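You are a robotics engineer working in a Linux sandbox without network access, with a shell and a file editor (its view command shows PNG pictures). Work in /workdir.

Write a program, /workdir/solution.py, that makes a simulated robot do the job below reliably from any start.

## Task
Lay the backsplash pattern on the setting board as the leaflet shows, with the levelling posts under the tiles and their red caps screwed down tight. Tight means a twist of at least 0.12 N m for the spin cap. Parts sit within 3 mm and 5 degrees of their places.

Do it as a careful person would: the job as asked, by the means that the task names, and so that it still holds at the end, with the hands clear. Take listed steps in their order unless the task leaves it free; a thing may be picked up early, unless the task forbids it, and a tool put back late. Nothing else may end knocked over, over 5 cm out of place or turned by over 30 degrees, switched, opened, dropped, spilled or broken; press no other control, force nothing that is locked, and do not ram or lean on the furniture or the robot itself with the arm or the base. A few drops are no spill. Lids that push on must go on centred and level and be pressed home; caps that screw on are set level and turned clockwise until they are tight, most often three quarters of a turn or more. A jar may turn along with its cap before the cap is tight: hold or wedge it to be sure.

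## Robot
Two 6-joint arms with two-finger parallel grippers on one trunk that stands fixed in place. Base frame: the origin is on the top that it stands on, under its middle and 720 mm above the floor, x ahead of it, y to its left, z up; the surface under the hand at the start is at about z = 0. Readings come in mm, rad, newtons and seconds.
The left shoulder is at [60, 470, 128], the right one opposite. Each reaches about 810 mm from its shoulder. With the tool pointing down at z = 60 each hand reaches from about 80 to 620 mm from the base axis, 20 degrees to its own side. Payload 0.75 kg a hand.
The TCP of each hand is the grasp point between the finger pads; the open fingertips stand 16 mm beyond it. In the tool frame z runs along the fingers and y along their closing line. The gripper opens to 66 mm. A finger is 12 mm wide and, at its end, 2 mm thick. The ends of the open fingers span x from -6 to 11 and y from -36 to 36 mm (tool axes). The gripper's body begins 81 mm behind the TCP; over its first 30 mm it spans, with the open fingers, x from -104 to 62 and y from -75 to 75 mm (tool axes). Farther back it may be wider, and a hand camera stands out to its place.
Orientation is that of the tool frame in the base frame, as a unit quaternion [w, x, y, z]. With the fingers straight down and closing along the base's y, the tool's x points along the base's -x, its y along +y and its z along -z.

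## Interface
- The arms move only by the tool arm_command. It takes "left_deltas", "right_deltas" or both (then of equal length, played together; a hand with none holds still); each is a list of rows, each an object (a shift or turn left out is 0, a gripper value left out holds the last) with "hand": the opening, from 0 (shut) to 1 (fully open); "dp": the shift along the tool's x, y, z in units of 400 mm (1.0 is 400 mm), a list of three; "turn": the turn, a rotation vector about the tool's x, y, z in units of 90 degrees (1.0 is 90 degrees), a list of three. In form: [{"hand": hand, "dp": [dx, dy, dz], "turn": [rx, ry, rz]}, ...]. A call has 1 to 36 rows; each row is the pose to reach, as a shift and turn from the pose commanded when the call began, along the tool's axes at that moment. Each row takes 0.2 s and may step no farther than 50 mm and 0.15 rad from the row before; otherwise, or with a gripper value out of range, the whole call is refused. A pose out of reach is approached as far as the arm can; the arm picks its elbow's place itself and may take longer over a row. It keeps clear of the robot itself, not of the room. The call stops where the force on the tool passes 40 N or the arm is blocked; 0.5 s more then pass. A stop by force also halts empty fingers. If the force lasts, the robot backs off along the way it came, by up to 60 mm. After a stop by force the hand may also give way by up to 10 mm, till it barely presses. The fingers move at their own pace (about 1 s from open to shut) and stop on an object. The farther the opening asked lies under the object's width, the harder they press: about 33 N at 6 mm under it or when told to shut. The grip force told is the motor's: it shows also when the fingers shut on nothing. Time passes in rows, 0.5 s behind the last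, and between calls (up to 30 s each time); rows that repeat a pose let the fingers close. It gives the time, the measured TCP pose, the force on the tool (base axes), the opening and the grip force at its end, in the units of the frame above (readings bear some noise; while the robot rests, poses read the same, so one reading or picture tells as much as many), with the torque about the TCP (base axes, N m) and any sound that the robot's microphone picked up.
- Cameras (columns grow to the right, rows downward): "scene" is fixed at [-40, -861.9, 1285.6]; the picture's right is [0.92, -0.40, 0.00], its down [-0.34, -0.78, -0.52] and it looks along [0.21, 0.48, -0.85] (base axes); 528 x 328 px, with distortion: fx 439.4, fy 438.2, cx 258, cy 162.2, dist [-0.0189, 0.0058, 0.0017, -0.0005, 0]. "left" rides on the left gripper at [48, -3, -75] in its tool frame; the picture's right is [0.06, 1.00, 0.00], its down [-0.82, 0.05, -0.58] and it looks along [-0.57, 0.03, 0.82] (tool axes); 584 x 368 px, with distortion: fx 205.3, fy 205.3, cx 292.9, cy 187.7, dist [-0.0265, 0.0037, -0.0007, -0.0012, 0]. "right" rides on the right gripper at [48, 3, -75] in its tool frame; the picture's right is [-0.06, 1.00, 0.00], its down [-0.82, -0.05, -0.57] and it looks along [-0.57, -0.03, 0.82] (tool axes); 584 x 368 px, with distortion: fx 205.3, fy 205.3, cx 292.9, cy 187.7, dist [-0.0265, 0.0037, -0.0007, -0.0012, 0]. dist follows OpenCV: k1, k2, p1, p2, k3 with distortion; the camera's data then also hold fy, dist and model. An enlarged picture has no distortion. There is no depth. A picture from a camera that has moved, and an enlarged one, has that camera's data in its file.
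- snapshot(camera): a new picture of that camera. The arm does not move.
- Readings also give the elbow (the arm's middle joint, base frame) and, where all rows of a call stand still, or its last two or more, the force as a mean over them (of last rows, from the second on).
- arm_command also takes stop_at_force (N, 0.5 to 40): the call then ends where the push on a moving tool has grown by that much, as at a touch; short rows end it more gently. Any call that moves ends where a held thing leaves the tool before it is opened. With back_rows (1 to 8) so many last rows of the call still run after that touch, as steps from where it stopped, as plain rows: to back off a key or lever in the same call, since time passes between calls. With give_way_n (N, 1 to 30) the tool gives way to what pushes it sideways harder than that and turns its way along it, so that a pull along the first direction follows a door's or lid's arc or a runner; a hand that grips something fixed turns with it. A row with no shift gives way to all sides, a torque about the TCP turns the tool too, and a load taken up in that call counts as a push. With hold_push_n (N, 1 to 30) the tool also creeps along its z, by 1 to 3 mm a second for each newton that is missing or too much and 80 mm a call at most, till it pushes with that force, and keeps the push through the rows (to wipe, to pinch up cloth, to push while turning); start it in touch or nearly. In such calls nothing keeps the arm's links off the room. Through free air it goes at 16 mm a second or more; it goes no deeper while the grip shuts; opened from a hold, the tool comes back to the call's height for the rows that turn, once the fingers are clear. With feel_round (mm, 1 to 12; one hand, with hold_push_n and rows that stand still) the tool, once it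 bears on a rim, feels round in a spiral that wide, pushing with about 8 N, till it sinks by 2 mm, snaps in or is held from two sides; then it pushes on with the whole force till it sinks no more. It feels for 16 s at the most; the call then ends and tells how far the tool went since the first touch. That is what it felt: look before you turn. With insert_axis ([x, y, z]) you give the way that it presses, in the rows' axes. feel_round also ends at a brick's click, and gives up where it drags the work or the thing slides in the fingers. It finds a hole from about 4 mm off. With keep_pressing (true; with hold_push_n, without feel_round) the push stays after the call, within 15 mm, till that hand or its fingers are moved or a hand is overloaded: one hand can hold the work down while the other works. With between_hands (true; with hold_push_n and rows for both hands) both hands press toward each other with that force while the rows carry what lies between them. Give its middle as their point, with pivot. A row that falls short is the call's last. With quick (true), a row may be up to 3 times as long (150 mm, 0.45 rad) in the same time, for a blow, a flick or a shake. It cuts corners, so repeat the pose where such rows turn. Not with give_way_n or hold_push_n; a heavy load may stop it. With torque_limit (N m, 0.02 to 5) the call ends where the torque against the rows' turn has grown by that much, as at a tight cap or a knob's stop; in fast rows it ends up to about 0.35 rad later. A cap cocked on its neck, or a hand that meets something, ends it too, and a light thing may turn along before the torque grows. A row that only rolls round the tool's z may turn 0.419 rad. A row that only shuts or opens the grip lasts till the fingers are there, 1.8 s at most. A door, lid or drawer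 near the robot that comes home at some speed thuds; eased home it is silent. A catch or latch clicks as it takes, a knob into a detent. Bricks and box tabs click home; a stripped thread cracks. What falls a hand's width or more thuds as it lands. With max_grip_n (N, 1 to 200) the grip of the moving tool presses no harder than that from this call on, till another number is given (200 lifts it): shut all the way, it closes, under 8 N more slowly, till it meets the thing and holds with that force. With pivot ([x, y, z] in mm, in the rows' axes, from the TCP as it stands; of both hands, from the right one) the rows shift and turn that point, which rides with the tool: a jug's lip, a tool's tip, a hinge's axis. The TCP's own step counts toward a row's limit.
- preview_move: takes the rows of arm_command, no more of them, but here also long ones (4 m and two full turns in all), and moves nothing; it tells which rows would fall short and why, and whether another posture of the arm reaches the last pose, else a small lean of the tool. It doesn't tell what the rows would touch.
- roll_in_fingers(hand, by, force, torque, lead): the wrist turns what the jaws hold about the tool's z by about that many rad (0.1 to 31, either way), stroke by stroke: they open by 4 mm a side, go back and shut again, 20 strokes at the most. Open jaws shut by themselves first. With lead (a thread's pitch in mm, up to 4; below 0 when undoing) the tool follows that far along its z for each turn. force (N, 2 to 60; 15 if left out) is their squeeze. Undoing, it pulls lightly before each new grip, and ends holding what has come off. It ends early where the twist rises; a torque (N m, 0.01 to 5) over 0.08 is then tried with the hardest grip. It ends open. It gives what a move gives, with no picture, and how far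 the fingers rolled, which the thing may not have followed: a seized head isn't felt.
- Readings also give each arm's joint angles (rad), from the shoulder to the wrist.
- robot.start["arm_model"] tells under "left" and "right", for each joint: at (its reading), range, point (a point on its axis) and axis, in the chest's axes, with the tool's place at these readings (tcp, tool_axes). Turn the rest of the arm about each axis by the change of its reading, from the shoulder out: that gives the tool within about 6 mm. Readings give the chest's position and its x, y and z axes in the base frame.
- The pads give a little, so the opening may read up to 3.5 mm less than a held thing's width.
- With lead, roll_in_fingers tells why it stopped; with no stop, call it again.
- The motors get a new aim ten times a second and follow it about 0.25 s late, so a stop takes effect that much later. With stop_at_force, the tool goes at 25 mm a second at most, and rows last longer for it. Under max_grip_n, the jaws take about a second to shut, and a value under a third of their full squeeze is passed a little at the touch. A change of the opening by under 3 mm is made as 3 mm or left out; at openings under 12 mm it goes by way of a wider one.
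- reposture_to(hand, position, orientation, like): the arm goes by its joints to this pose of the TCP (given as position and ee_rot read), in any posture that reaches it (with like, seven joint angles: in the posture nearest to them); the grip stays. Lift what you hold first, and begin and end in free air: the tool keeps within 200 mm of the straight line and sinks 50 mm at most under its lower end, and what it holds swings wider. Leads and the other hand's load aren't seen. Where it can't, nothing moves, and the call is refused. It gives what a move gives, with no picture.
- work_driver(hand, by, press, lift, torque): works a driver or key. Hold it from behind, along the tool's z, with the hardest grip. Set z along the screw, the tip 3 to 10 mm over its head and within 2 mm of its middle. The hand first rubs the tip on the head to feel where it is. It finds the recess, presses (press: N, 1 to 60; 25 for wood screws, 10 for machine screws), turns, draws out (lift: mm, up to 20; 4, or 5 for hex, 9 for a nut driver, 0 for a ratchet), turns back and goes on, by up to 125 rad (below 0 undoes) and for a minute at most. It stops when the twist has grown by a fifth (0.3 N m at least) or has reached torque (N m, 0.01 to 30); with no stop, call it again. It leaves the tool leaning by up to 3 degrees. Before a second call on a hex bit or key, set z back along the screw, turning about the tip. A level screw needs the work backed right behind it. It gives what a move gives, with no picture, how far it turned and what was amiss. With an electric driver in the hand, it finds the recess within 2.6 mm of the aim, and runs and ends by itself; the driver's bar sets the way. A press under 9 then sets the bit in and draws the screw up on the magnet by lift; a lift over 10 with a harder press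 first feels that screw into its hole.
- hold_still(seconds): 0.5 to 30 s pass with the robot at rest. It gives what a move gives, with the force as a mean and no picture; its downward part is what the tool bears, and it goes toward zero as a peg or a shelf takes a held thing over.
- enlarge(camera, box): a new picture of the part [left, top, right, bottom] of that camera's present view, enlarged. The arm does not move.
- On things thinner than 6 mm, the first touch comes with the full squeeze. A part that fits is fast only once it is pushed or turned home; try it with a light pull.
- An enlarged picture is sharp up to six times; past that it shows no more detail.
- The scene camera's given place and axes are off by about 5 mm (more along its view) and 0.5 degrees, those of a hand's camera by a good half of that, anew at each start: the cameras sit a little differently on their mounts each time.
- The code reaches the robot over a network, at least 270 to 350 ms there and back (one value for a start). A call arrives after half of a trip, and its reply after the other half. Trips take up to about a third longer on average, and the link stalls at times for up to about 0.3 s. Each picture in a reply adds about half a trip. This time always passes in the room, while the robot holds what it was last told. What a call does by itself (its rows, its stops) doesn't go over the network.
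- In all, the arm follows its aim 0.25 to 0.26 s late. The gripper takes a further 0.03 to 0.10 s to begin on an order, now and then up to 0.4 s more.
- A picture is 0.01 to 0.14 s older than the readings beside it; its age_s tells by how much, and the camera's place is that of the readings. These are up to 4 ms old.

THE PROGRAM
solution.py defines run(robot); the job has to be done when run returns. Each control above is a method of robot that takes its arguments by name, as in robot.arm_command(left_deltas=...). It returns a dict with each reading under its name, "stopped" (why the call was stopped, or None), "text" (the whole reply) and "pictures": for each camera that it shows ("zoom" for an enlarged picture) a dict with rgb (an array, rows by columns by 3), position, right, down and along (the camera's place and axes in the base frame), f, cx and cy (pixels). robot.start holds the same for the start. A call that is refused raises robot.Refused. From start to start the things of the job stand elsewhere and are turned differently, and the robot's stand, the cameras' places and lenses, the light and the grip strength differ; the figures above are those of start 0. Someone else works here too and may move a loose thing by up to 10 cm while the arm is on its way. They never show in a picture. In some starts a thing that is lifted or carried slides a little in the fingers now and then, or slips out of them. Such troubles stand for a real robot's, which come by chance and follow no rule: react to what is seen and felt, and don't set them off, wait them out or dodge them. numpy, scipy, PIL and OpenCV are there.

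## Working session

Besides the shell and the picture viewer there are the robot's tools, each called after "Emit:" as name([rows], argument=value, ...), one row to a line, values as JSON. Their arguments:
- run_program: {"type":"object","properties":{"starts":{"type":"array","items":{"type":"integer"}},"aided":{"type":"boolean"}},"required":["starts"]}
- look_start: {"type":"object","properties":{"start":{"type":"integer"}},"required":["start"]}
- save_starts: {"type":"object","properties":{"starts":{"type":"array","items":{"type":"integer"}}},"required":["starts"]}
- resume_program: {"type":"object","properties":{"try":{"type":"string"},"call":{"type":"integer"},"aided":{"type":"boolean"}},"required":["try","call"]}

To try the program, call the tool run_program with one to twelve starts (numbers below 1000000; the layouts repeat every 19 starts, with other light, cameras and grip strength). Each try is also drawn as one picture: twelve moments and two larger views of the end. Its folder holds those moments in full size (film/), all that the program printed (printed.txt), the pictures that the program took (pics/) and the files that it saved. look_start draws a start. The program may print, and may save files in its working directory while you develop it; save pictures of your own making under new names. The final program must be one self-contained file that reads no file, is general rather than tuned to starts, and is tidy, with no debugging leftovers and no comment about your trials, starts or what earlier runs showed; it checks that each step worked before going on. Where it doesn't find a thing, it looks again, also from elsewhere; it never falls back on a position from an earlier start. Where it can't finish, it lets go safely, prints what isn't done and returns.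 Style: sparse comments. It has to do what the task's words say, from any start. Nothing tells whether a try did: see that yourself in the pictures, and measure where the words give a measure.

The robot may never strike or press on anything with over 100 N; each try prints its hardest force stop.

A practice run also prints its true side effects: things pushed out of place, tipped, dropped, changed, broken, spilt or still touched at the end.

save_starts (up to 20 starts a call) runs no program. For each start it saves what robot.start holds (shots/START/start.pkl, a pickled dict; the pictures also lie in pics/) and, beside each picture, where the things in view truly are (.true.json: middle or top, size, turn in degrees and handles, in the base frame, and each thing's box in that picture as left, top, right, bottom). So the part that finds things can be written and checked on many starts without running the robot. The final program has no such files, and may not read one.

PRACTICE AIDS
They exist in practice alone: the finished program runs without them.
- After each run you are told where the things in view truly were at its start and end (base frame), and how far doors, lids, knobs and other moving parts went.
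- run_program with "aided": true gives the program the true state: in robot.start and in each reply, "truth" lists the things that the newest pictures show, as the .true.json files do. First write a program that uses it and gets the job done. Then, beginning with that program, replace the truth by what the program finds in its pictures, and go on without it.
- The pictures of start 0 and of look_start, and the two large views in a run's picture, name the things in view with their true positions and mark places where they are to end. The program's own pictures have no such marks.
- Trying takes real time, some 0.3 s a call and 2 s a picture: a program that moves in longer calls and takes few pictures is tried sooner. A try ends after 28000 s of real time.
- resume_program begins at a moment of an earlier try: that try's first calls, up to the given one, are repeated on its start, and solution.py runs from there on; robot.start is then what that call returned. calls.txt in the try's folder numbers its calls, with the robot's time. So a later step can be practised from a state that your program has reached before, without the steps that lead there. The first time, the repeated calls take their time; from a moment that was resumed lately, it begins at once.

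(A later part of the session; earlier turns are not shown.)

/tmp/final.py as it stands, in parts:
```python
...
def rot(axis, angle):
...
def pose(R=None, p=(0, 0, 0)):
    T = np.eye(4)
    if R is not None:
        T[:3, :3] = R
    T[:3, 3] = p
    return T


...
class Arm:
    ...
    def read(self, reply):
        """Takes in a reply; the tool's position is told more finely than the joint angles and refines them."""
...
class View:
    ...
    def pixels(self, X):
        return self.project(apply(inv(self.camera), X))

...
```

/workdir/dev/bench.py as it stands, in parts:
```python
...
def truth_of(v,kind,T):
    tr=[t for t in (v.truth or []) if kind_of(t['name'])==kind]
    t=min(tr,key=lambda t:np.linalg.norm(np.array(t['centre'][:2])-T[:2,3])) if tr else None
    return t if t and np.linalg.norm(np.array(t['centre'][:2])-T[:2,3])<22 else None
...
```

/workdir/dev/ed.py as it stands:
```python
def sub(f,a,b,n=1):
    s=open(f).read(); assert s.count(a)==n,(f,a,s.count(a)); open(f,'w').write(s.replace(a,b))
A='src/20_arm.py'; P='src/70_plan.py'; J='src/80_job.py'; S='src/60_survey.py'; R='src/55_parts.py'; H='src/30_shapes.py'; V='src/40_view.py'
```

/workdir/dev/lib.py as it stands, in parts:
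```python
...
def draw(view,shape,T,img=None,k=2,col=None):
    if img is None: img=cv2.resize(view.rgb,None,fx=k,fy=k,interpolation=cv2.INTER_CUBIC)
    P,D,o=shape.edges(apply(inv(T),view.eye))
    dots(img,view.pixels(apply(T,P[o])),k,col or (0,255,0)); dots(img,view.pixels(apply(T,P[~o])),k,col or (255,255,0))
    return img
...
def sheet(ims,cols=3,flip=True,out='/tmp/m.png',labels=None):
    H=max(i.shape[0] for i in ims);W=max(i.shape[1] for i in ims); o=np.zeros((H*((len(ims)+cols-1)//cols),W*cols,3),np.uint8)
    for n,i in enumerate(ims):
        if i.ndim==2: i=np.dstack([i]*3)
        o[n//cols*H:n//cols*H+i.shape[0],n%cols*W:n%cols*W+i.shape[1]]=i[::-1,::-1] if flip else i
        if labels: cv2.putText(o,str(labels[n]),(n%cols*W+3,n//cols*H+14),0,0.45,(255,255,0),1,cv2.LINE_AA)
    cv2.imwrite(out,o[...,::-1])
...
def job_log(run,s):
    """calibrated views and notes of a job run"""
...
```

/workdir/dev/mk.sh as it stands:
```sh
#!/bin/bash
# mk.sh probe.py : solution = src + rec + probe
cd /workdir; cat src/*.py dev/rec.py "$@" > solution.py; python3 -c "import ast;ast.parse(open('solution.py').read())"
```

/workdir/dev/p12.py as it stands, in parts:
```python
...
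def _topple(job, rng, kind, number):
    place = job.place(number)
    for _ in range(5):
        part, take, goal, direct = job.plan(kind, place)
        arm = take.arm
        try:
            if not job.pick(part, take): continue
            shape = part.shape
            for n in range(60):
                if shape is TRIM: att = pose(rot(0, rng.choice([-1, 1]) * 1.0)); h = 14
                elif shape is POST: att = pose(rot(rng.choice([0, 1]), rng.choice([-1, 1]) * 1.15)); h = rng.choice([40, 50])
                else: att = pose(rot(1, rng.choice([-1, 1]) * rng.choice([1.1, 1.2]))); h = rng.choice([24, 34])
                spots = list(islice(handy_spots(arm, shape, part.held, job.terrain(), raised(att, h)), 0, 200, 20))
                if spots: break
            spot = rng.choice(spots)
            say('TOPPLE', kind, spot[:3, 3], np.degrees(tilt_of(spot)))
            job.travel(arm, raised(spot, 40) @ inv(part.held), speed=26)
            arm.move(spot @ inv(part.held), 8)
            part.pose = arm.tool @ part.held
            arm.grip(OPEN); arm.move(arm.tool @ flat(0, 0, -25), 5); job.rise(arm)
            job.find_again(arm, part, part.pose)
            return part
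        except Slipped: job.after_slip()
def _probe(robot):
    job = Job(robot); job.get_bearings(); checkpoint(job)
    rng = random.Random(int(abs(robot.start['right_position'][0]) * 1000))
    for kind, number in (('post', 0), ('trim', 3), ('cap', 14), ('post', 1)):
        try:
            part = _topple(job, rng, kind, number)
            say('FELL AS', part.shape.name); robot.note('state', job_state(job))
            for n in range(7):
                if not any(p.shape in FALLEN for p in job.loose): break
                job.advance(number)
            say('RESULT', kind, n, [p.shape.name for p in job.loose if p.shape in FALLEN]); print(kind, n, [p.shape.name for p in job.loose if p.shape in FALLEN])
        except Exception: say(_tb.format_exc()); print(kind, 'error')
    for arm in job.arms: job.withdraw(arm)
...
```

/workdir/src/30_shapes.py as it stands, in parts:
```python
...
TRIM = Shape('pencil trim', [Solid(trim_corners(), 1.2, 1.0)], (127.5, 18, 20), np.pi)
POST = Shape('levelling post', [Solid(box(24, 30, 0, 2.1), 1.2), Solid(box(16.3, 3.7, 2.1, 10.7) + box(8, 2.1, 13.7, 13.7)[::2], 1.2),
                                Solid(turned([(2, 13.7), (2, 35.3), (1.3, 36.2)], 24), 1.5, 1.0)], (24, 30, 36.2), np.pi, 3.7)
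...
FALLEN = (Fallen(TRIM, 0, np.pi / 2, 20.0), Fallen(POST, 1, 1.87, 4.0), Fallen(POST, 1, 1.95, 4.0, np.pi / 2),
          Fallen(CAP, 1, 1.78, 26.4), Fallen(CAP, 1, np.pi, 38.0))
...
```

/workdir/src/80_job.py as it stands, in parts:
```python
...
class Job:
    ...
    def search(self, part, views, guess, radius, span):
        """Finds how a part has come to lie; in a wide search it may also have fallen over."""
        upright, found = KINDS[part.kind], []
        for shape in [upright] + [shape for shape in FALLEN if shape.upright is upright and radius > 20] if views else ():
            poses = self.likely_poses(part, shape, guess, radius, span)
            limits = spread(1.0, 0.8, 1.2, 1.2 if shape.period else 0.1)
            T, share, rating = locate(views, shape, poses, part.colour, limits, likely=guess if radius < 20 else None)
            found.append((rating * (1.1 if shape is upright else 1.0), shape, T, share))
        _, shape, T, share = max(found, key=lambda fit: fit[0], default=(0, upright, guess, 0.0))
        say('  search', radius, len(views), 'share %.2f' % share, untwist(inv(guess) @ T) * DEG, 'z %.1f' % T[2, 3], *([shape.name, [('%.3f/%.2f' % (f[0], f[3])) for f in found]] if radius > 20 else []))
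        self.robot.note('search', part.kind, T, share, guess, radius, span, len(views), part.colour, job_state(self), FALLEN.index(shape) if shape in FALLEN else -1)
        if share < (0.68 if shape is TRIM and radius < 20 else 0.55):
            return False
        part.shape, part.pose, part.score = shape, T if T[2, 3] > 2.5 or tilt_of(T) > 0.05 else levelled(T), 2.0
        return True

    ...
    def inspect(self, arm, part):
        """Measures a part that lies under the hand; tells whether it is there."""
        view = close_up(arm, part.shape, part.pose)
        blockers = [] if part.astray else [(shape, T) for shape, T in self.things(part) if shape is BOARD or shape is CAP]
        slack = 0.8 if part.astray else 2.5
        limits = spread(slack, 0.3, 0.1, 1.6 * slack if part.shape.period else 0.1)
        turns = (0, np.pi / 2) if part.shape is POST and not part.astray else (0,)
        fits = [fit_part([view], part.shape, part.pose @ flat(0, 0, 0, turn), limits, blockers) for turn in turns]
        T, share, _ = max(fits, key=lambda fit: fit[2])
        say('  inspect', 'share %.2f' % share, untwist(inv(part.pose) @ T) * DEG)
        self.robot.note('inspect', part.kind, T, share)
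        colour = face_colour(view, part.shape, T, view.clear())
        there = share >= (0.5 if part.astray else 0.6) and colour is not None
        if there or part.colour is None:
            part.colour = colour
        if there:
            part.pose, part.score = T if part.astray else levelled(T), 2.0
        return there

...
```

Emit:
run_program(starts=[0,1,3,4,5,7,9,14], aided=true)

```text
start 0: the program ran to its end; ended at 598 s after 215 calls; force stops 0; side effects: none; picture: runs/018_start0/film.png
truly, at the start (base frame, mm): white long tile middle [208.0, 90.0, 6.0], turned 3.0 degrees; green long tile middle [416.0, -585.0, 6.0], turned -46.0 degrees; orange square tile middle [372.0, 100.0, 6.0], turned 24.0 degrees; blue square tile middle [492.0, -167.0, 6.0], turned -179.0 degrees; white long tile middle [129.0, -240.0, 6.0], turned 169.0 degrees; green long tile middle [312.0, 246.0, 6.0], turned 124.0 degrees; green long tile middle [440.0, 339.0, 6.0], turned -163.0 degrees; orange square tile middle [530.0, 214.0, 6.0], turned 108.0 degrees; white long tile middle [347.0, -452.0, 6.0], turned -27.0 degrees; blue pencil trim middle [458.0, 190.0, 10.0], turned -89.0 degrees; blue pencil trim middle [586.0, -374.0, 10.0], turned -21.0 degrees; levelling post middle [155.0, -63.0, 18.0], turned 93.0 degrees; levelling post middle [480.0, -23.0, 18.0], turned -26.0 degrees; levelling post middle [445.0, -370.0, 18.0], turned -120.0 degrees; spin cap middle [409.0, -304.0, 15.0], turned 54.0 degrees; spin cap middle [485.0, -290.0, 15.0], turned -26.0 degrees
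truly, at the end (base frame, mm): white long tile middle [208.0, 90.0, 6.0], turned 3.0 degrees; green long tile middle [416.0, -585.0, 6.0], turned -46.0 degrees; orange square tile middle [372.0, 100.0, 6.0], turned 24.0 degrees; blue square tile middle [492.0, -167.0, 6.0], turned -179.0 degrees; white long tile middle [129.0, -240.0, 6.0], turned 169.0 degrees; green long tile middle [312.0, 246.0, 6.0], turned 124.0 degrees; green long tile middle [440.0, 339.0, 6.0], turned -163.0 degrees; orange square tile middle [530.0, 214.0, 6.0], turned 108.0 degrees; white long tile middle [347.0, -452.0, 6.0], turned -27.0 degrees; blue pencil trim middle [458.0, 190.0, 10.0], turned -89.0 degrees; blue pencil trim middle [585.0, -376.0, 10.0], turned -23.0 degrees; levelling post middle [199.0, -103.0, 18.0], turned 179.0 degrees; levelling post middle [480.0, -23.0, 18.0], turned -26.0 degrees; levelling post middle [445.0, -371.0, 18.0], turned -121.0 degrees; spin cap middle [409.0, -304.0, 15.0], turned 54.0 degrees; spin cap middle [436.0, -344.0, 17.0], turned 173.0 degrees
post 1 []
trim error
cap 1 []
post 0 []
real 1224

start 1: the program ran to its end; ended at 499 s after 179 calls; force stops 0; side effects: none; picture: runs/018_start1/film.png
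truly, at the start (base frame, mm): white long tile middle [156.0, -15.0, 6.0], turned -162.0 degrees; green long tile middle [128.0, -134.0, 6.0], turned 22.0 degrees; orange square tile middle [407.0, 214.0, 6.0], turned 117.0 degrees; blue square tile middle [548.0, -297.0, 6.0], turned 46.0 degrees; white long tile middle [198.0, -285.0, 6.0], turned 4.0 degrees; green long tile middle [137.0, 233.0, 6.0], turned -46.0 degrees; green long tile middle [376.0, 334.0, 6.0], turned -104.0 degrees; orange square tile middle [459.0, 347.0, 6.0], turned 120.0 degrees; white long tile middle [327.0, -239.0, 6.0], turned -105.0 degrees; blue pencil trim middle [427.0, 503.0, 10.0], turned -139.0 degrees; blue pencil trim middle [412.0, -360.0, 10.0], turned 1.0 degrees; levelling post middle [569.0, 315.0, 18.0], turned 116.0 degrees; levelling post middle [518.0, -222.0, 18.0], turned 115.0 degrees; levelling post middle [525.0, 63.0, 18.0], turned -127.0 degrees; spin cap middle [414.0, -250.0, 15.0], turned 123.0 degrees; spin cap middle [399.0, -426.0, 15.0], turned 177.0 degrees
truly, at the end (base frame, mm): white long tile middle [156.0, -15.0, 6.0], turned -162.0 degrees; green long tile middle [128.0, -134.0, 6.0], turned 22.0 degrees; orange square tile middle [407.0, 214.0, 6.0], turned 117.0 degrees; blue square tile middle [548.0, -297.0, 6.0], turned 46.0 degrees; white long tile middle [198.0, -285.0, 6.0], turned 4.0 degrees; green long tile middle [137.0, 233.0, 6.0], turned -46.0 degrees; green long tile middle [376.0, 334.0, 6.0], turned -104.0 degrees; orange square tile middle [459.0, 347.0, 6.0], turned 120.0 degrees; white long tile middle [327.0, -239.0, 6.0], turned -105.0 degrees; blue pencil trim middle [430.0, 502.0, 10.0], turned -141.0 degrees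; blue pencil trim middle [412.0, -360.0, 10.0], turned 1.0 degrees; levelling post middle [515.0, 385.0, 18.0], turned 61.0 degrees; levelling post middle [468.0, -253.0, 18.0], turned -163.0 degrees; levelling post middle [525.0, 63.0, 18.0], turned -127.0 degrees; spin cap middle [414.0, -250.0, 15.0], turned 123.0 degrees; spin cap middle [399.0, -426.0, 15.0], turned 177.0 degrees
post 0 []
trim error
cap 1 []
post 0 []
real 1116

start 3: the program ran to its end; ended at 815 s after 297 calls; force stops 0; side effects: none; picture: runs/018_start3/film.png
truly, at the start (base frame, mm): white long tile middle [294.0, 159.0, 6.0], turned -165.0 degrees; green long tile middle [175.0, -100.0, 6.0], turned -113.0 degrees; orange square tile middle [430.0, 401.0, 6.0], turned 87.0 degrees; blue square tile middle [411.0, -228.0, 6.0], turned -10.0 degrees; white long tile middle [279.0, -308.0, 6.0], turned 107.0 degrees; green long tile middle [134.0, 28.0, 6.0], turned 62.0 degrees; green long tile middle [222.0, 301.0, 6.0], turned -122.0 degrees; orange square tile middle [328.0, 455.0, 6.0], turned -28.0 degrees; white long tile middle [406.0, -549.0, 6.0], turned -37.0 degrees; blue pencil trim middle [472.0, 141.0, 10.0], turned -156.0 degrees; blue pencil trim middle [594.0, -336.0, 10.0], turned -179.0 degrees; levelling post middle [465.0, 203.0, 18.0], turned -91.0 degrees; levelling post middle [438.0, 258.0, 18.0], turned 36.0 degrees; levelling post middle [285.0, -405.0, 18.0], turned 22.0 degrees; spin cap middle [375.0, -328.0, 15.0], turned -118.0 degrees; spin cap middle [484.0, -382.0, 15.0], turned 6.0 degrees
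truly, at the end (base frame, mm): white long tile middle [294.0, 159.0, 6.0], turned -165.0 degrees; green long tile middle [175.0, -100.0, 6.0], turned -113.0 degrees; orange square tile middle [430.0, 401.0, 6.0], turned 87.0 degrees; blue square tile middle [411.0, -228.0, 6.0], turned -10.0 degrees; white long tile middle [279.0, -308.0, 6.0], turned 107.0 degrees; green long tile middle [134.0, 28.0, 6.0], turned 62.0 degrees; green long tile middle [222.0, 301.0, 6.0], turned -122.0 degrees; orange square tile middle [328.0, 455.0, 6.0], turned -28.0 degrees; white long tile middle [406.0, -549.0, 6.0], turned -37.0 degrees; blue pencil trim middle [476.0, 140.0, 10.0], turned -161.0 degrees; blue pencil trim middle [594.0, -336.0, 10.0], turned -179.0 degrees; levelling post middle [437.0, 222.0, 8.0], turned 117.0 degrees; levelling post middle [438.0, 258.0, 18.0], turned 36.0 degrees; levelling post middle [166.0, -213.0, 8.0], turned 111.0 degrees; spin cap middle [484.0, -382.0, 15.0], turned 6.0 degrees; spin cap middle [179.0, 154.0, 15.0], turned 17.0 degrees
post error
trim error
cap 1 []
post 0 []
real 1405

start 4: the program ran to its end; ended at 548 s after 198 calls; force stops 0; side effects: none; picture: runs/018_start4/film.png
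truly, at the start (base frame, mm): white long tile middle [613.0, 211.0, 6.0], turned 114.0 degrees; green long tile middle [525.0, -511.0, 6.0], turned -28.0 degrees; orange square tile middle [202.0, 135.0, 6.0], turned 157.0 degrees; blue square tile middle [403.0, -478.0, 6.0], turned -129.0 degrees; white long tile middle [219.0, -291.0, 6.0], turned 125.0 degrees; green long tile middle [248.0, 286.0, 6.0], turned 131.0 degrees; green long tile middle [494.0, 339.0, 6.0], turned -151.0 degrees; orange square tile middle [351.0, 240.0, 6.0], turned -159.0 degrees; white long tile middle [254.0, -599.0, 6.0], turned -90.0 degrees; blue pencil trim middle [478.0, 154.0, 10.0], turned -178.0 degrees; blue pencil trim middle [473.0, -281.0, 10.0], turned -20.0 degrees; levelling post middle [535.0, 52.0, 18.0], turned -8.0 degrees; levelling post middle [520.0, -365.0, 18.0], turned 60.0 degrees; spin cap middle [322.0, -393.0, 15.0], turned -98.0 degrees; spin cap middle [488.0, -208.0, 15.0], turned 74.0 degrees; spin cap middle [213.0, 23.0, 15.0], turned -157.0 degrees
truly, at the end (base frame, mm): white long tile middle [613.0, 211.0, 6.0], turned 114.0 degrees; green long tile middle [525.0, -511.0, 6.0], turned -28.0 degrees; orange square tile middle [202.0, 135.0, 6.0], turned 157.0 degrees; blue square tile middle [403.0, -478.0, 6.0], turned -129.0 degrees; white long tile middle [219.0, -291.0, 6.0], turned 125.0 degrees; green long tile middle [248.0, 286.0, 6.0], turned 131.0 degrees; green long tile middle [494.0, 339.0, 6.0], turned -151.0 degrees; orange square tile middle [351.0, 240.0, 6.0], turned -159.0 degrees; white long tile middle [254.0, -599.0, 6.0], turned -90.0 degrees; blue pencil trim middle [478.0, 154.0, 10.0], turned -178.0 degrees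; blue pencil trim middle [477.0, -280.0, 9.0], turned -6.0 degrees; levelling post middle [519.0, -117.0, 18.0], turned 95.0 degrees; levelling post middle [535.0, 52.0, 18.0], turned -8.0 degrees; levelling post middle [488.0, -357.0, 18.0], turned -164.0 degrees; spin cap middle [322.0, -393.0, 15.0], turned -98.0 degrees; spin cap middle [447.0, -371.0, 15.0], turned -148.0 degrees
post 0 []
trim error
cap 0 []
post 0 []
real 1215

start 5: the program ran to its end; ended at 499 s after 171 calls; force stops 0; side effects: none; picture: runs/018_start5/film.png
truly, at the start (base frame, mm): white long tile middle [286.0, 236.0, 6.0], turned -130.0 degrees; green long tile middle [149.0, -252.0, 6.0], turned -136.0 degrees; orange square tile middle [351.0, 93.0, 6.0], turned -139.0 degrees; blue square tile middle [523.0, -108.0, 6.0], turned -109.0 degrees; white long tile middle [315.0, -311.0, 6.0], turned -171.0 degrees; green long tile middle [273.0, 393.0, 6.0], turned 44.0 degrees; green long tile middle [167.0, 87.0, 6.0], turned 2.0 degrees; orange square tile middle [499.0, 195.0, 6.0], turned 93.0 degrees; white long tile middle [237.0, -449.0, 6.0], turned -11.0 degrees; blue pencil trim middle [607.0, 257.0, 10.0], turned -29.0 degrees; blue pencil trim middle [372.0, -588.0, 10.0], turned 92.0 degrees; levelling post middle [503.0, 92.0, 18.0], turned -52.0 degrees; levelling post middle [444.0, 100.0, 18.0], turned 38.0 degrees; levelling post middle [581.0, -361.0, 18.0], turned 35.0 degrees; spin cap middle [410.0, -318.0, 15.0], turned 46.0 degrees; spin cap middle [511.0, -223.0, 15.0], turned 102.0 degrees
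truly, at the end (base frame, mm): white long tile middle [286.0, 236.0, 6.0], turned -130.0 degrees; green long tile middle [149.0, -252.0, 6.0], turned -136.0 degrees; orange square tile middle [351.0, 93.0, 6.0], turned -139.0 degrees; blue square tile middle [523.0, -108.0, 6.0], turned -109.0 degrees; white long tile middle [230.0, -331.0, 6.0], turned -172.0 degrees; green long tile middle [273.0, 393.0, 6.0], turned 44.0 degrees; green long tile middle [167.0, 87.0, 6.0], turned 2.0 degrees; orange square tile middle [499.0, 195.0, 6.0], turned 93.0 degrees; white long tile middle [237.0, -449.0, 6.0], turned -11.0 degrees; blue pencil trim middle [607.0, 257.0, 10.0], turned -29.0 degrees; blue pencil trim middle [375.0, -587.0, 10.0], turned 93.0 degrees; levelling post middle [419.0, 182.0, 18.0], turned 64.0 degrees; levelling post middle [444.0, 100.0, 18.0], turned 38.0 degrees; levelling post middle [487.0, -391.0, 18.0], turned 7.0 degrees; spin cap middle [398.0, -335.0, 15.0], turned -100.0 degrees; spin cap middle [511.0, -223.0, 15.0], turned 102.0 degrees
post 0 []
trim error
cap 1 []
post 0 []
real 1106

start 7: the program ran to its end; ended at 569 s after 209 calls; force stops 0; side effects: none; picture: runs/018_start7/film.png
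truly, at the start (base frame, mm): white long tile middle [428.0, 9.0, 6.0], turned -84.0 degrees; green long tile middle [251.0, -259.0, 6.0], turned -6.0 degrees; orange square tile middle [332.0, 249.0, 6.0], turned 61.0 degrees; blue square tile middle [99.0, -197.0, 6.0], turned -62.0 degrees; white long tile middle [247.0, -359.0, 6.0], turned 13.0 degrees; green long tile middle [193.0, 242.0, 6.0], turned -27.0 degrees; green long tile middle [216.0, 396.0, 6.0], turned -41.0 degrees; orange square tile middle [445.0, 242.0, 6.0], turned 105.0 degrees; white long tile middle [265.0, -525.0, 6.0], turned -95.0 degrees; blue pencil trim middle [380.0, 147.0, 10.0], turned 12.0 degrees; blue pencil trim middle [362.0, -358.0, 10.0], turned -74.0 degrees; levelling post middle [419.0, -226.0, 18.0], turned -135.0 degrees; levelling post middle [487.0, 71.0, 18.0], turned -173.0 degrees; levelling post middle [477.0, -196.0, 18.0], turned -58.0 degrees; spin cap middle [532.0, -301.0, 15.0], turned 88.0 degrees; spin cap middle [472.0, -352.0, 15.0], turned -86.0 degrees
truly, at the end (base frame, mm): white long tile middle [428.0, 9.0, 6.0], turned -84.0 degrees; green long tile middle [251.0, -259.0, 6.0], turned -6.0 degrees; orange square tile middle [332.0, 249.0, 6.0], turned 61.0 degrees; blue square tile middle [99.0, -197.0, 6.0], turned -62.0 degrees; white long tile middle [247.0, -359.0, 6.0], turned 13.0 degrees; green long tile middle [193.0, 242.0, 6.0], turned -27.0 degrees; green long tile middle [191.0, 350.0, 6.0], turned -40.0 degrees; orange square tile middle [445.0, 242.0, 6.0], turned 105.0 degrees; white long tile middle [265.0, -525.0, 6.0], turned -95.0 degrees; blue pencil trim middle [379.0, 148.0, 10.0], turned 12.0 degrees; blue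 pencil trim middle [362.0, -358.0, 10.0], turned -74.0 degrees; levelling post middle [421.0, -276.0, 18.0], turned -172.0 degrees; levelling post middle [487.0, 71.0, 18.0], turned -173.0 degrees; levelling post middle [477.0, -196.0, 18.0], turned -58.0 degrees; spin cap middle [532.0, -301.0, 15.0], turned 88.0 degrees; spin cap middle [426.0, -395.0, 15.0], turned 113.0 degrees
post 1 []
trim error
cap 1 []
post 0 []
real 1215

start 9: the program ran to its end; ended at 519 s after 186 calls; force stops 0; side effects: none; picture: runs/018_start9/film.png
truly, at the start (base frame, mm): white long tile middle [221.0, 603.0, 6.0], turned -17.0 degrees; green long tile middle [209.0, -301.0, 6.0], turned -161.0 degrees; orange square tile middle [521.0, 473.0, 6.0], turned -177.0 degrees; blue square tile middle [141.0, -34.0, 6.0], turned -119.0 degrees; white long tile middle [278.0, -187.0, 6.0], turned -23.0 degrees; green long tile middle [326.0, 302.0, 6.0], turned 25.0 degrees; green long tile middle [323.0, 426.0, 6.0], turned -22.0 degrees; orange square tile middle [453.0, 353.0, 6.0], turned 67.0 degrees; white long tile middle [562.0, -355.0, 6.0], turned 76.0 degrees; blue pencil trim middle [379.0, 537.0, 10.0], turned -10.0 degrees; blue pencil trim middle [418.0, -379.0, 10.0], turned -139.0 degrees; levelling post middle [483.0, -115.0, 18.0], turned 80.0 degrees; levelling post middle [374.0, -128.0, 18.0], turned -89.0 degrees; levelling post middle [536.0, 64.0, 18.0], turned 4.0 degrees; spin cap middle [524.0, -19.0, 15.0], turned 166.0 degrees; spin cap middle [496.0, -246.0, 15.0], turned 80.0 degrees
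truly, at the end (base frame, mm): white long tile middle [221.0, 603.0, 6.0], turned -17.0 degrees; green long tile middle [209.0, -301.0, 6.0], turned -161.0 degrees; orange square tile middle [521.0, 473.0, 6.0], turned -177.0 degrees; blue square tile middle [141.0, -34.0, 6.0], turned -119.0 degrees; white long tile middle [278.0, -187.0, 6.0], turned -23.0 degrees; green long tile middle [326.0, 302.0, 6.0], turned 25.0 degrees; green long tile middle [323.0, 426.0, 6.0], turned -22.0 degrees; orange square tile middle [455.0, 352.0, 6.0], turned 67.0 degrees; white long tile middle [562.0, -355.0, 6.0], turned 76.0 degrees; blue pencil trim middle [381.0, 537.0, 10.0], turned -10.0 degrees; blue pencil trim middle [418.0, -379.0, 10.0], turned -139.0 degrees; levelling post middle [483.0, -115.0, 18.0], turned 80.0 degrees; levelling post middle [347.0, -158.0, 18.0], turned -116.0 degrees; levelling post middle [447.0, 298.0, 18.0], turned -77.0 degrees; spin cap middle [524.0, -19.0, 15.0], turned 166.0 degrees; spin cap middle [496.0, -246.0, 15.0], turned 80.0 degrees
post 0 []
trim error
cap 1 []
post 0 []
real 1158

start 14: the program ran to its end; ended at 554 s after 193 calls; force stops 0; side effects: none; picture: runs/018_start14/film.png
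truly, at the start (base frame, mm): white long tile middle [233.0, 299.0, 6.0], turned -167.0 degrees; green long tile middle [259.0, -226.0, 6.0], turned 132.0 degrees; orange square tile middle [502.0, 57.0, 6.0], turned 154.0 degrees; blue square tile middle [188.0, -72.0, 6.0], turned 143.0 degrees; white long tile middle [382.0, -333.0, 6.0], turned -21.0 degrees; green long tile middle [364.0, 323.0, 6.0], turned -89.0 degrees; green long tile middle [512.0, 283.0, 6.0], turned -36.0 degrees; orange square tile middle [131.0, 71.0, 6.0], turned 75.0 degrees; white long tile middle [217.0, -402.0, 6.0], turned 57.0 degrees; blue pencil trim middle [473.0, 432.0, 10.0], turned -28.0 degrees; blue pencil trim middle [534.0, -260.0, 10.0], turned -97.0 degrees; levelling post middle [393.0, -192.0, 18.0], turned 4.0 degrees; levelling post middle [467.0, -153.0, 18.0], turned -174.0 degrees; levelling post middle [651.0, -302.0, 18.0], turned 76.0 degrees; spin cap middle [498.0, -56.0, 15.0], turned 155.0 degrees; spin cap middle [337.0, -472.0, 15.0], turned 105.0 degrees
truly, at the end (base frame, mm): white long tile middle [233.0, 299.0, 6.0], turned -167.0 degrees; green long tile middle [259.0, -226.0, 6.0], turned 132.0 degrees; orange square tile middle [502.0, 57.0, 6.0], turned 154.0 degrees; blue square tile middle [188.0, -72.0, 6.0], turned 143.0 degrees; white long tile middle [382.0, -333.0, 6.0], turned -21.0 degrees; green long tile middle [364.0, 323.0, 6.0], turned -89.0 degrees; orange square tile middle [131.0, 71.0, 6.0], turned 75.0 degrees; white long tile middle [217.0, -402.0, 6.0], turned 57.0 degrees; blue pencil trim middle [476.0, 433.0, 10.0], turned -28.0 degrees; blue pencil trim middle [534.0, -260.0, 10.0], turned -97.0 degrees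; levelling post middle [450.0, -293.0, 18.0], turned 29.0 degrees; levelling post middle [467.0, -153.0, 18.0], turned -174.0 degrees; levelling post middle [651.0, -302.0, 18.0], turned 76.0 degrees; spin cap middle [498.0, -56.0, 15.0], turned 155.0 degrees; spin cap middle [337.0, -472.0, 15.0], turned 105.0 degrees
post 0 []
trim error
cap 1 []
post 0 []
real 1178
```

```bash
cd /workdir && for s in 0 3 1; do echo == $s; sed -n '/CHECKPOINT/,$p' runs/018_start$s/out.txt | grep -v -E "^  File|~~~|\^\^\^|^    [a-z]" | cut -c1-190; done
```

```text
== 0
CHECKPOINT 0 call 75
  inspect share 0.97 [ 0.04 -0.34 -0.03 -0.   -0.    0.24]
  pick miss [ 0.42 -0.49 -0.76]
  gripped 2.7
  in hand share 0.89 [ 0.12  0.15 -0.03 -0.09 -0.45 -0.02] 2.7
TOPPLE post [170. -96.  40.] 65.89014644004466
  search 55 3 share 0.67 [-15.32  -2.91  -0.59  -2.31   0.42 179.2 ] z -0.6 fallen levelling post ['0.020/0.17', '0.142/0.67', '0.027/0.20']
FELL AS fallen levelling post
228 post [154 -99] right [11. -0. 19.] lean -0.60 -0.0 play 14 7.0 8 cost 6.6 to [170 -96] False
  inspect share 0.88 [ 1.12 -0.57 -0.21  0.    0.    0.27]
  pick miss [-0.76 -0.21  0.04]
  gripped 2.0
  search 55 3 share 0.87 [-17.6   -0.07   0.34   0.33   0.03  -0.39] z 0.3 levelling post ['0.277/0.87', '0.011/0.19', '0.030/0.31']
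RESULT post 1 []
  inspect share 0.87 [-0.36 -0.99 -0.14 -0.   -0.01 -0.39]
  pick miss [-0.12 -0.04 -0.47]
  gripped 17.0
Traceback (most recent call last):
IndexError: Cannot choose from an empty sequence

  inspect share 0.89 [ 0.52  0.4  -0.06  0.   -0.01 -0.  ]
  pick miss [-0.67 -0.59 -0.23]
  gripped 24.8
  in hand share 0.86 [-0.04  0.17 -0.36 -0.01 -0.54 -0.  ] 24.8
TOPPLE cap [ 506. -336.   34.] 63.02535746439056
  search 55 3 share 0.85 [  -7.02    8.43   -1.93    0.1    -1.15 -114.16] z -1.9 fallen spin cap ['0.011/0.19', '0.256/0.85', '0.015/0.25']
FELL AS fallen spin cap
440 cap [ 512 -327] right [18.  0. 21.] lean -0.60 0.0 play 14 7.0 8 cost 5.8 to [ 458 -324] False
  inspect share 0.78 [ 0.59  0.16 -0.1  -0.    0.01 -0.24]
  pick miss [ 0.51  0.68 -0.11]
  gripped 23.1
  search 55 3 share 0.85 [-24.2    3.52   0.86  -3.52   3.48   0.  ] z 0.9 spin cap ['0.095/0.85', '0.010/0.21', '0.029/0.35']
RESULT cap 1 []
  inspect share 0.97 [ 0.07  0.12 -0.02 -0.   -0.01  0.04]
  pick miss [0.74 0.74 0.53]
  gripped 2.7
  in hand share 0.86 [ 0.24  0.15  0.2  -0.07  0.19 -0.02] 2.7
TOPPLE post [ 182. -108.   40.] 65.89014644004466
  search 55 3 share 0.90 [ 22.81   0.21   0.41   0.09   0.13 -16.35] z 0.4 levelling post ['0.247/0.90', '0.027/0.21', '0.031/0.24']
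FELL AS levelling post
RESULT post 0 []
== 3
CHECKPOINT 0 call 75
  inspect share 0.00 [ 0.45  0.04  0.   -0.    0.   -0.26]
stock [ 282.87 -408.53] 17 [('po', 469, 197, 0.94), ('po', 215, -360, 0.89), ('po', 443, 252, 0.68), ('tr', 592, -342, 0.74), ('tr', 475, 135, 0.71), ('gr', 226, 297, 0.86), ('gr', 136, 25, 
  inspect share 0.92 [ 0.4   0.34  0.05 -0.   -0.01 -0.34]
  pick miss [-0.46  1.2   0.35]
  gripped 2.7
  in hand share 0.87 [ 0.11  0.07 -0.04 -0.02 -0.6  -0.03] 2.3
TOPPLE post [ 218. -240.   50.] 65.89014644004466
  search 55 3 share 0.46 [ 50.04 -25.4   -0.4   -0.4    0.62  18.65] z -0.4 fallen levelling post ['0.046/0.28', '0.052/0.30', '0.126/0.46']
  search 90 3 share 0.35 [ 49.88 -24.66  -0.27  -0.73  -0.2   22.54] z -0.3 fallen levelling post ['0.071/0.28', '0.031/0.26', '0.088/0.35']
stock None 16 [('po', 468, 197, 0.89), ('po', 442, 252, 0.8), ('tr', 474, 135, 0.85), ('tr', 592, -342, 0.68), ('gr', 227, 297, 0.77), ('gr', 175, -102, 0.59), ('gr', 136, 25, 0.54), ('wh', 
Traceback (most recent call last):
<run_path>.Trouble: a levelling post was lost

  inspect share 0.99 [ 0.22 -0.78 -0.07  0.    0.01 -0.48]
  pick miss [0.04 0.08 0.11]
  gripped 17.1
Traceback (most recent call last):
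IndexError: Cannot choose from an empty sequence

  inspect share 0.83 [ 0.42  0.19 -0.04  0.   -0.01 -0.  ]
  pick miss [ 0.47  0.13 -0.7 ]
  gripped 24.7
  in hand share 0.88 [ 0.12  0.1  -0.34 -0.02 -0.23  0.  ] 24.7
TOPPLE cap [ 398. -372.   24.] 63.02535746439056
  search 55 3 share 0.72 [ -16.32   -8.66   -1.19   -0.23   -1.91 -160.82] z -1.2 fallen spin cap ['0.021/0.21', '0.217/0.72', '0.016/0.16']
FELL AS fallen spin cap
521 cap [ 415 -377] right [18.  0. 21.] lean -0.60 0.0 play 14 7.0 8 cost 5.5 to [ 410 -360] False
  inspect share 0.86 [ 0.35 -0.02 -0.12  0.    0.01  0.5 ]
  pick miss [ 1.14 -0.45 -0.14]
  gripped 23.2
  search 55 3 share 0.72 [-27.99  -0.19  -0.18  -0.49   0.23  -0.  ] z -0.2 spin cap ['0.241/0.72', '0.016/0.20', '0.049/0.30']
RESULT cap 1 []
  inspect share 0.94 [-0.42 -0.77  0.07 -0.    0.01  0.2 ]
  pick miss [-0.31 -0.37  0.57]
  gripped 2.7
  in hand share 0.84 [ 0.42  0.2  -0.1   0.01 -0.72 -0.02] 2.7
TOPPLE post [410. 204.  50.] 65.89014644004466
  search 55 3 share 0.51 [ -4.75 -31.15  -0.53   0.7    1.13 -94.26] z -0.5 fallen levelling post ['0.034/0.31', '0.028/0.22', '0.121/0.51']
  search 90 3 share 0.44 [ -4.57 -31.32  -0.46   0.35   1.04 -94.84] z -0.5 fallen levelling post ['0.085/0.42', '0.058/0.37', '0.105/0.44']
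stock None 16 [('po', 442, 252, 0.68), ('po', 175, -209, 0.3), ('po', 668, 199, 0.24), ('tr', 591, -343, 0.58), ('tr', 478, 134, 0.54), ('gr', 227, 297, 0.81), ('gr', 136, 25, 0.53), ('wh', 
FELL AS levelling post
RESULT post 0 []
== 1
CHECKPOINT 0 call 74
  inspect share 0.92 [ 0.33  0.6   0.1   0.   -0.01 -1.12]
  pick miss [0.03 0.46 0.15]
  gripped 2.6
  in hand share 0.92 [ 0.01  0.15 -0.11 -0.04 -0.59  0.01] 2.6
TOPPLE post [494. 372.  50.] 65.89014644004466
  search 55 3 share 0.82 [20.03 -8.84  0.36 -0.1  -0.49 29.91] z 0.4 levelling post ['0.200/0.82', '0.035/0.25', '0.028/0.24']
FELL AS levelling post
RESULT post 0 []
  inspect share 1.00 [-0.04 -0.2   0.13 -0.   -0.01  0.22]
  pick miss [ 1.03 -0.06  0.15]
  gripped 17.2
Traceback (most recent call last):
IndexError: Cannot choose from an empty sequence

  inspect share 0.93 [ 0.17  0.43 -0.02 -0.   -0.01 -0.  ]
  pick miss [ 0.02 -0.1  -0.78]
  gripped 23.4
  in hand share 0.78 [ 1.07  0.03 -0.27 -0.   -0.17 -0.  ] 23.4
TOPPLE cap [506. 276.  24.] 63.02535746439056
  search 55 3 share 0.78 [-12.44  -1.63  -0.98   0.18   2.39 177.11] z -1.0 fallen spin cap ['0.014/0.18', '0.193/0.78', '0.009/0.18']
FELL AS fallen spin cap
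331 cap [502 288] left [18.  0. 21.] lean -0.60 0.0 play 14 7.0 8 cost 5.7 to [446 276] False
  inspect share 0.90 [ 0.38 -0.41 -0.09  0.    0.01  0.21]
  pick miss [1.17 0.35 0.31]
  gripped 23.1
  search 55 3 share 0.78 [-24.9    0.4    0.2   -0.44   0.18   0.  ] z 0.2 spin cap ['0.164/0.78', '0.012/0.23', '0.038/0.32']
RESULT cap 1 []
  inspect share 0.86 [ 0.56 -0.32  0.    0.   -0.    1.45]
  pick miss [ 0.14 -0.64 -0.59]
  gripped 2.6
  in hand share 0.85 [-0.11  0.03 -0.06  0.03 -0.56 -0.01] 2.6
TOPPLE post [ 458. -264.   40.] 65.89014644004466
  search 55 3 share 0.71 [ -1.22  -2.49   0.11   0.01  -0.14 -12.66] z 0.1 levelling post ['0.162/0.71', '0.014/0.17', '0.026/0.22']
FELL AS levelling post
RESULT post 0 []
```

```bash
cd /workdir && cat > /tmp/fp.py <<'EOF'
exec(open('/workdir/dev/bench.py').read())
ims=[]
log,arms,B,notes,views=job_log('018',3)
for i,k,r,v in notes:
    if k=='search' and r[0]=='post' and r[4]==55:
        kind,T,share,guess,radius,span,n,colour,st,idx=r
        vs=[w for w in views if w.index<i][-n:]
        print(truth_of(v,kind,T),T[:3,3])
        for w in vs:
            c=w.pixels(T[:3,3][None])[0]; K=4
            raw=cv2.resize(w.rgb,None,fx=K,fy=K,interpolation=cv2.INTER_CUBIC); im=draw(w,FALLEN[idx],T,k=K)
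            x,y=(c*K).astype(int); x=int(np.clip(x,190,im.shape[1]-190)); y=int(np.clip(y,190,im.shape[0]-190))
            ims+= [raw[y-190:y+190,x-190:x+190],im[y-190:y+190,x-190:x+190]]
sheet(ims,4)
EOF
python3 /tmp/fp.py
```

```text
{'name': 'levelling post', 'centre': [166.0, -213.0, 8.0], 'size': [24.0, 30.0, 36.0], 'yaw': 111.0, 'tilt': 112, 'foot_top_z': [-13.0, 29.0]} [ 168.04 -214.77   -0.4 ]
{'name': 'levelling post', 'centre': [437.0, 222.0, 8.0], 'size': [24.0, 30.0, 36.0], 'yaw': 117.0, 'tilt': 112, 'foot_top_z': [-13.0, 29.0]} [439.54 215.1   -0.53]
```

View /tmp/m.png

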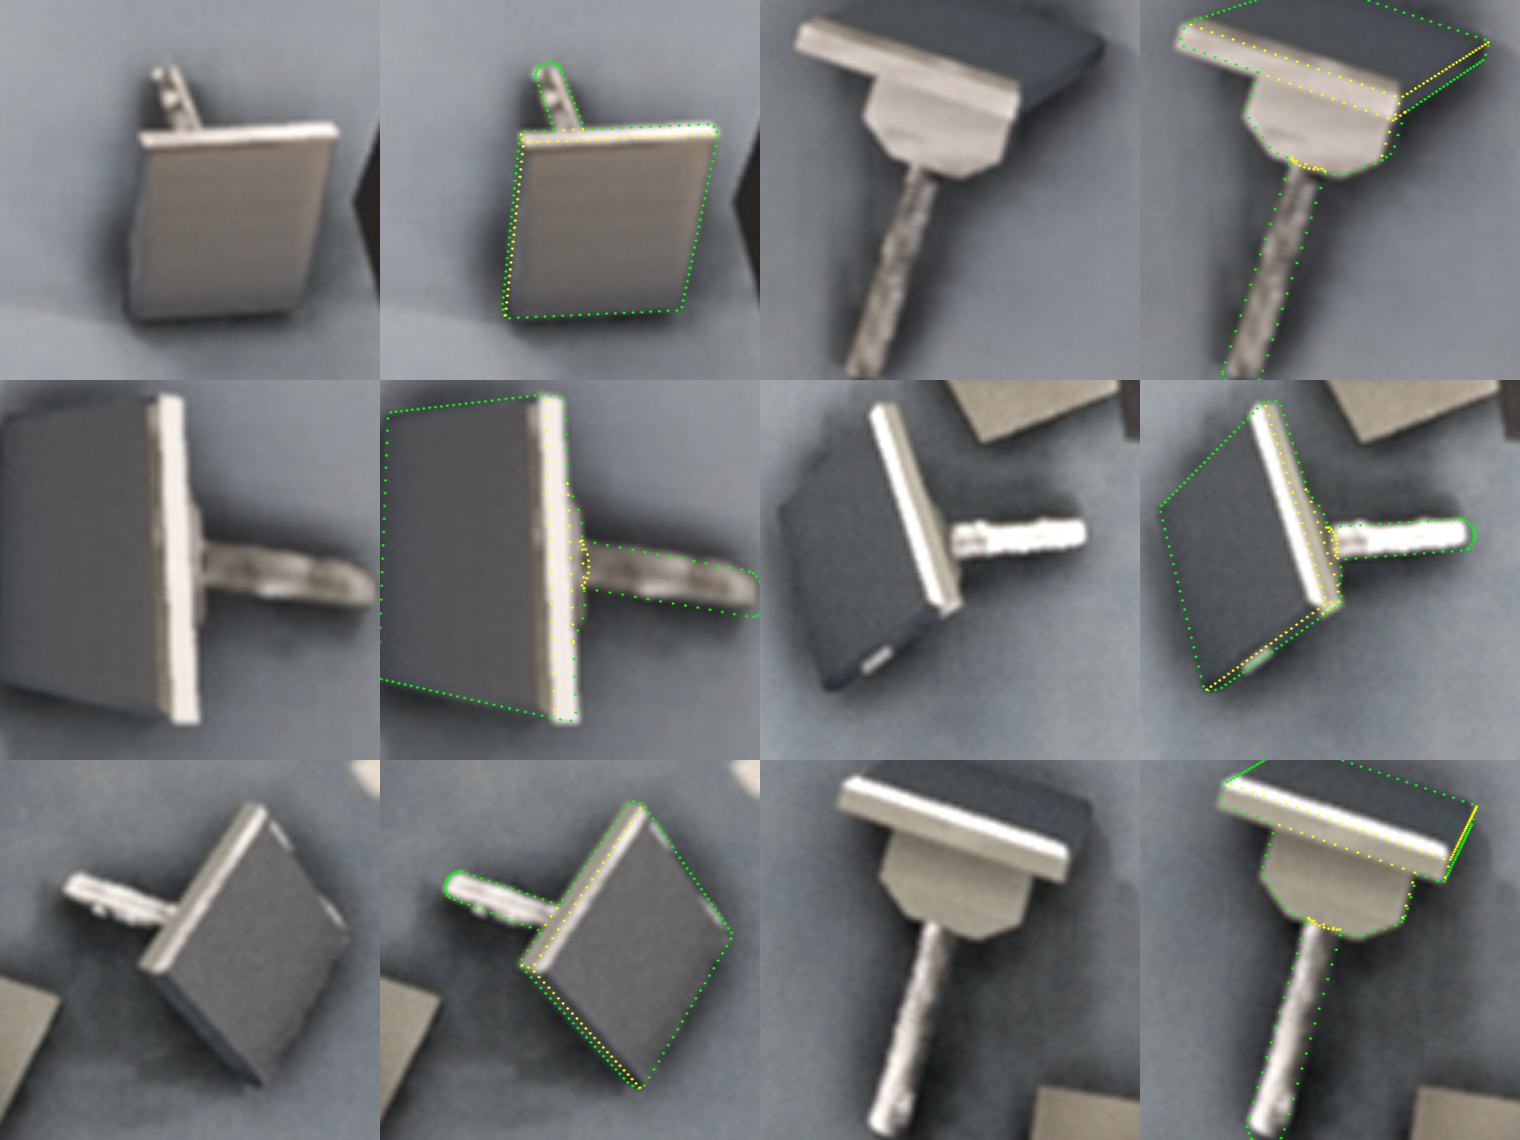

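```bash
cd /workdir && python3 - <<'EOF'
exec(open('dev/ed.py').read())
sub(J,"        if share < (0.68 if shape is TRIM and radius < 20 else 0.55):\n","        if share < (0.68 if shape is TRIM and radius < 20 else 0.42 if shape in FALLEN and upright is POST else 0.55):\n")
sub(J,"share >= (0.5 if part.astray else 0.6) and","share >= (0.35 if part.shape in FALLEN else 0.5 if part.astray else 0.6) and")
sub('dev/p12.py',"att = pose(rot(0, rng.choice([-1, 1]) * 1.0)); h = 14","att = pose(rot(0, rng.choice([-1, 1]) * 1.0)); h = 28 + n // 3")
sub('dev/p12.py',"att = pose(rot(rng.choice([0, 1]), rng.choice([-1, 1]) * 1.15)); h = rng.choice([40, 50])","att = pose(rot(rng.choice([0, 0, 1]), rng.choice([-1, 1]) * 1.4)); h = 36 + n")
sub('dev/p12.py',"(('post', 0), ('trim', 3), ('cap', 14), ('post', 1))","(('trim', 3), ('post', 0), ('trim', 4), ('post', 1))")
sub('dev/p12.py',"            part.pose = arm.tool @ part.held\n","            part.pose = arm.tool @ part.held\n")
EOF
dev/mk.sh dev/p12.py
```

```text
(no output)
```

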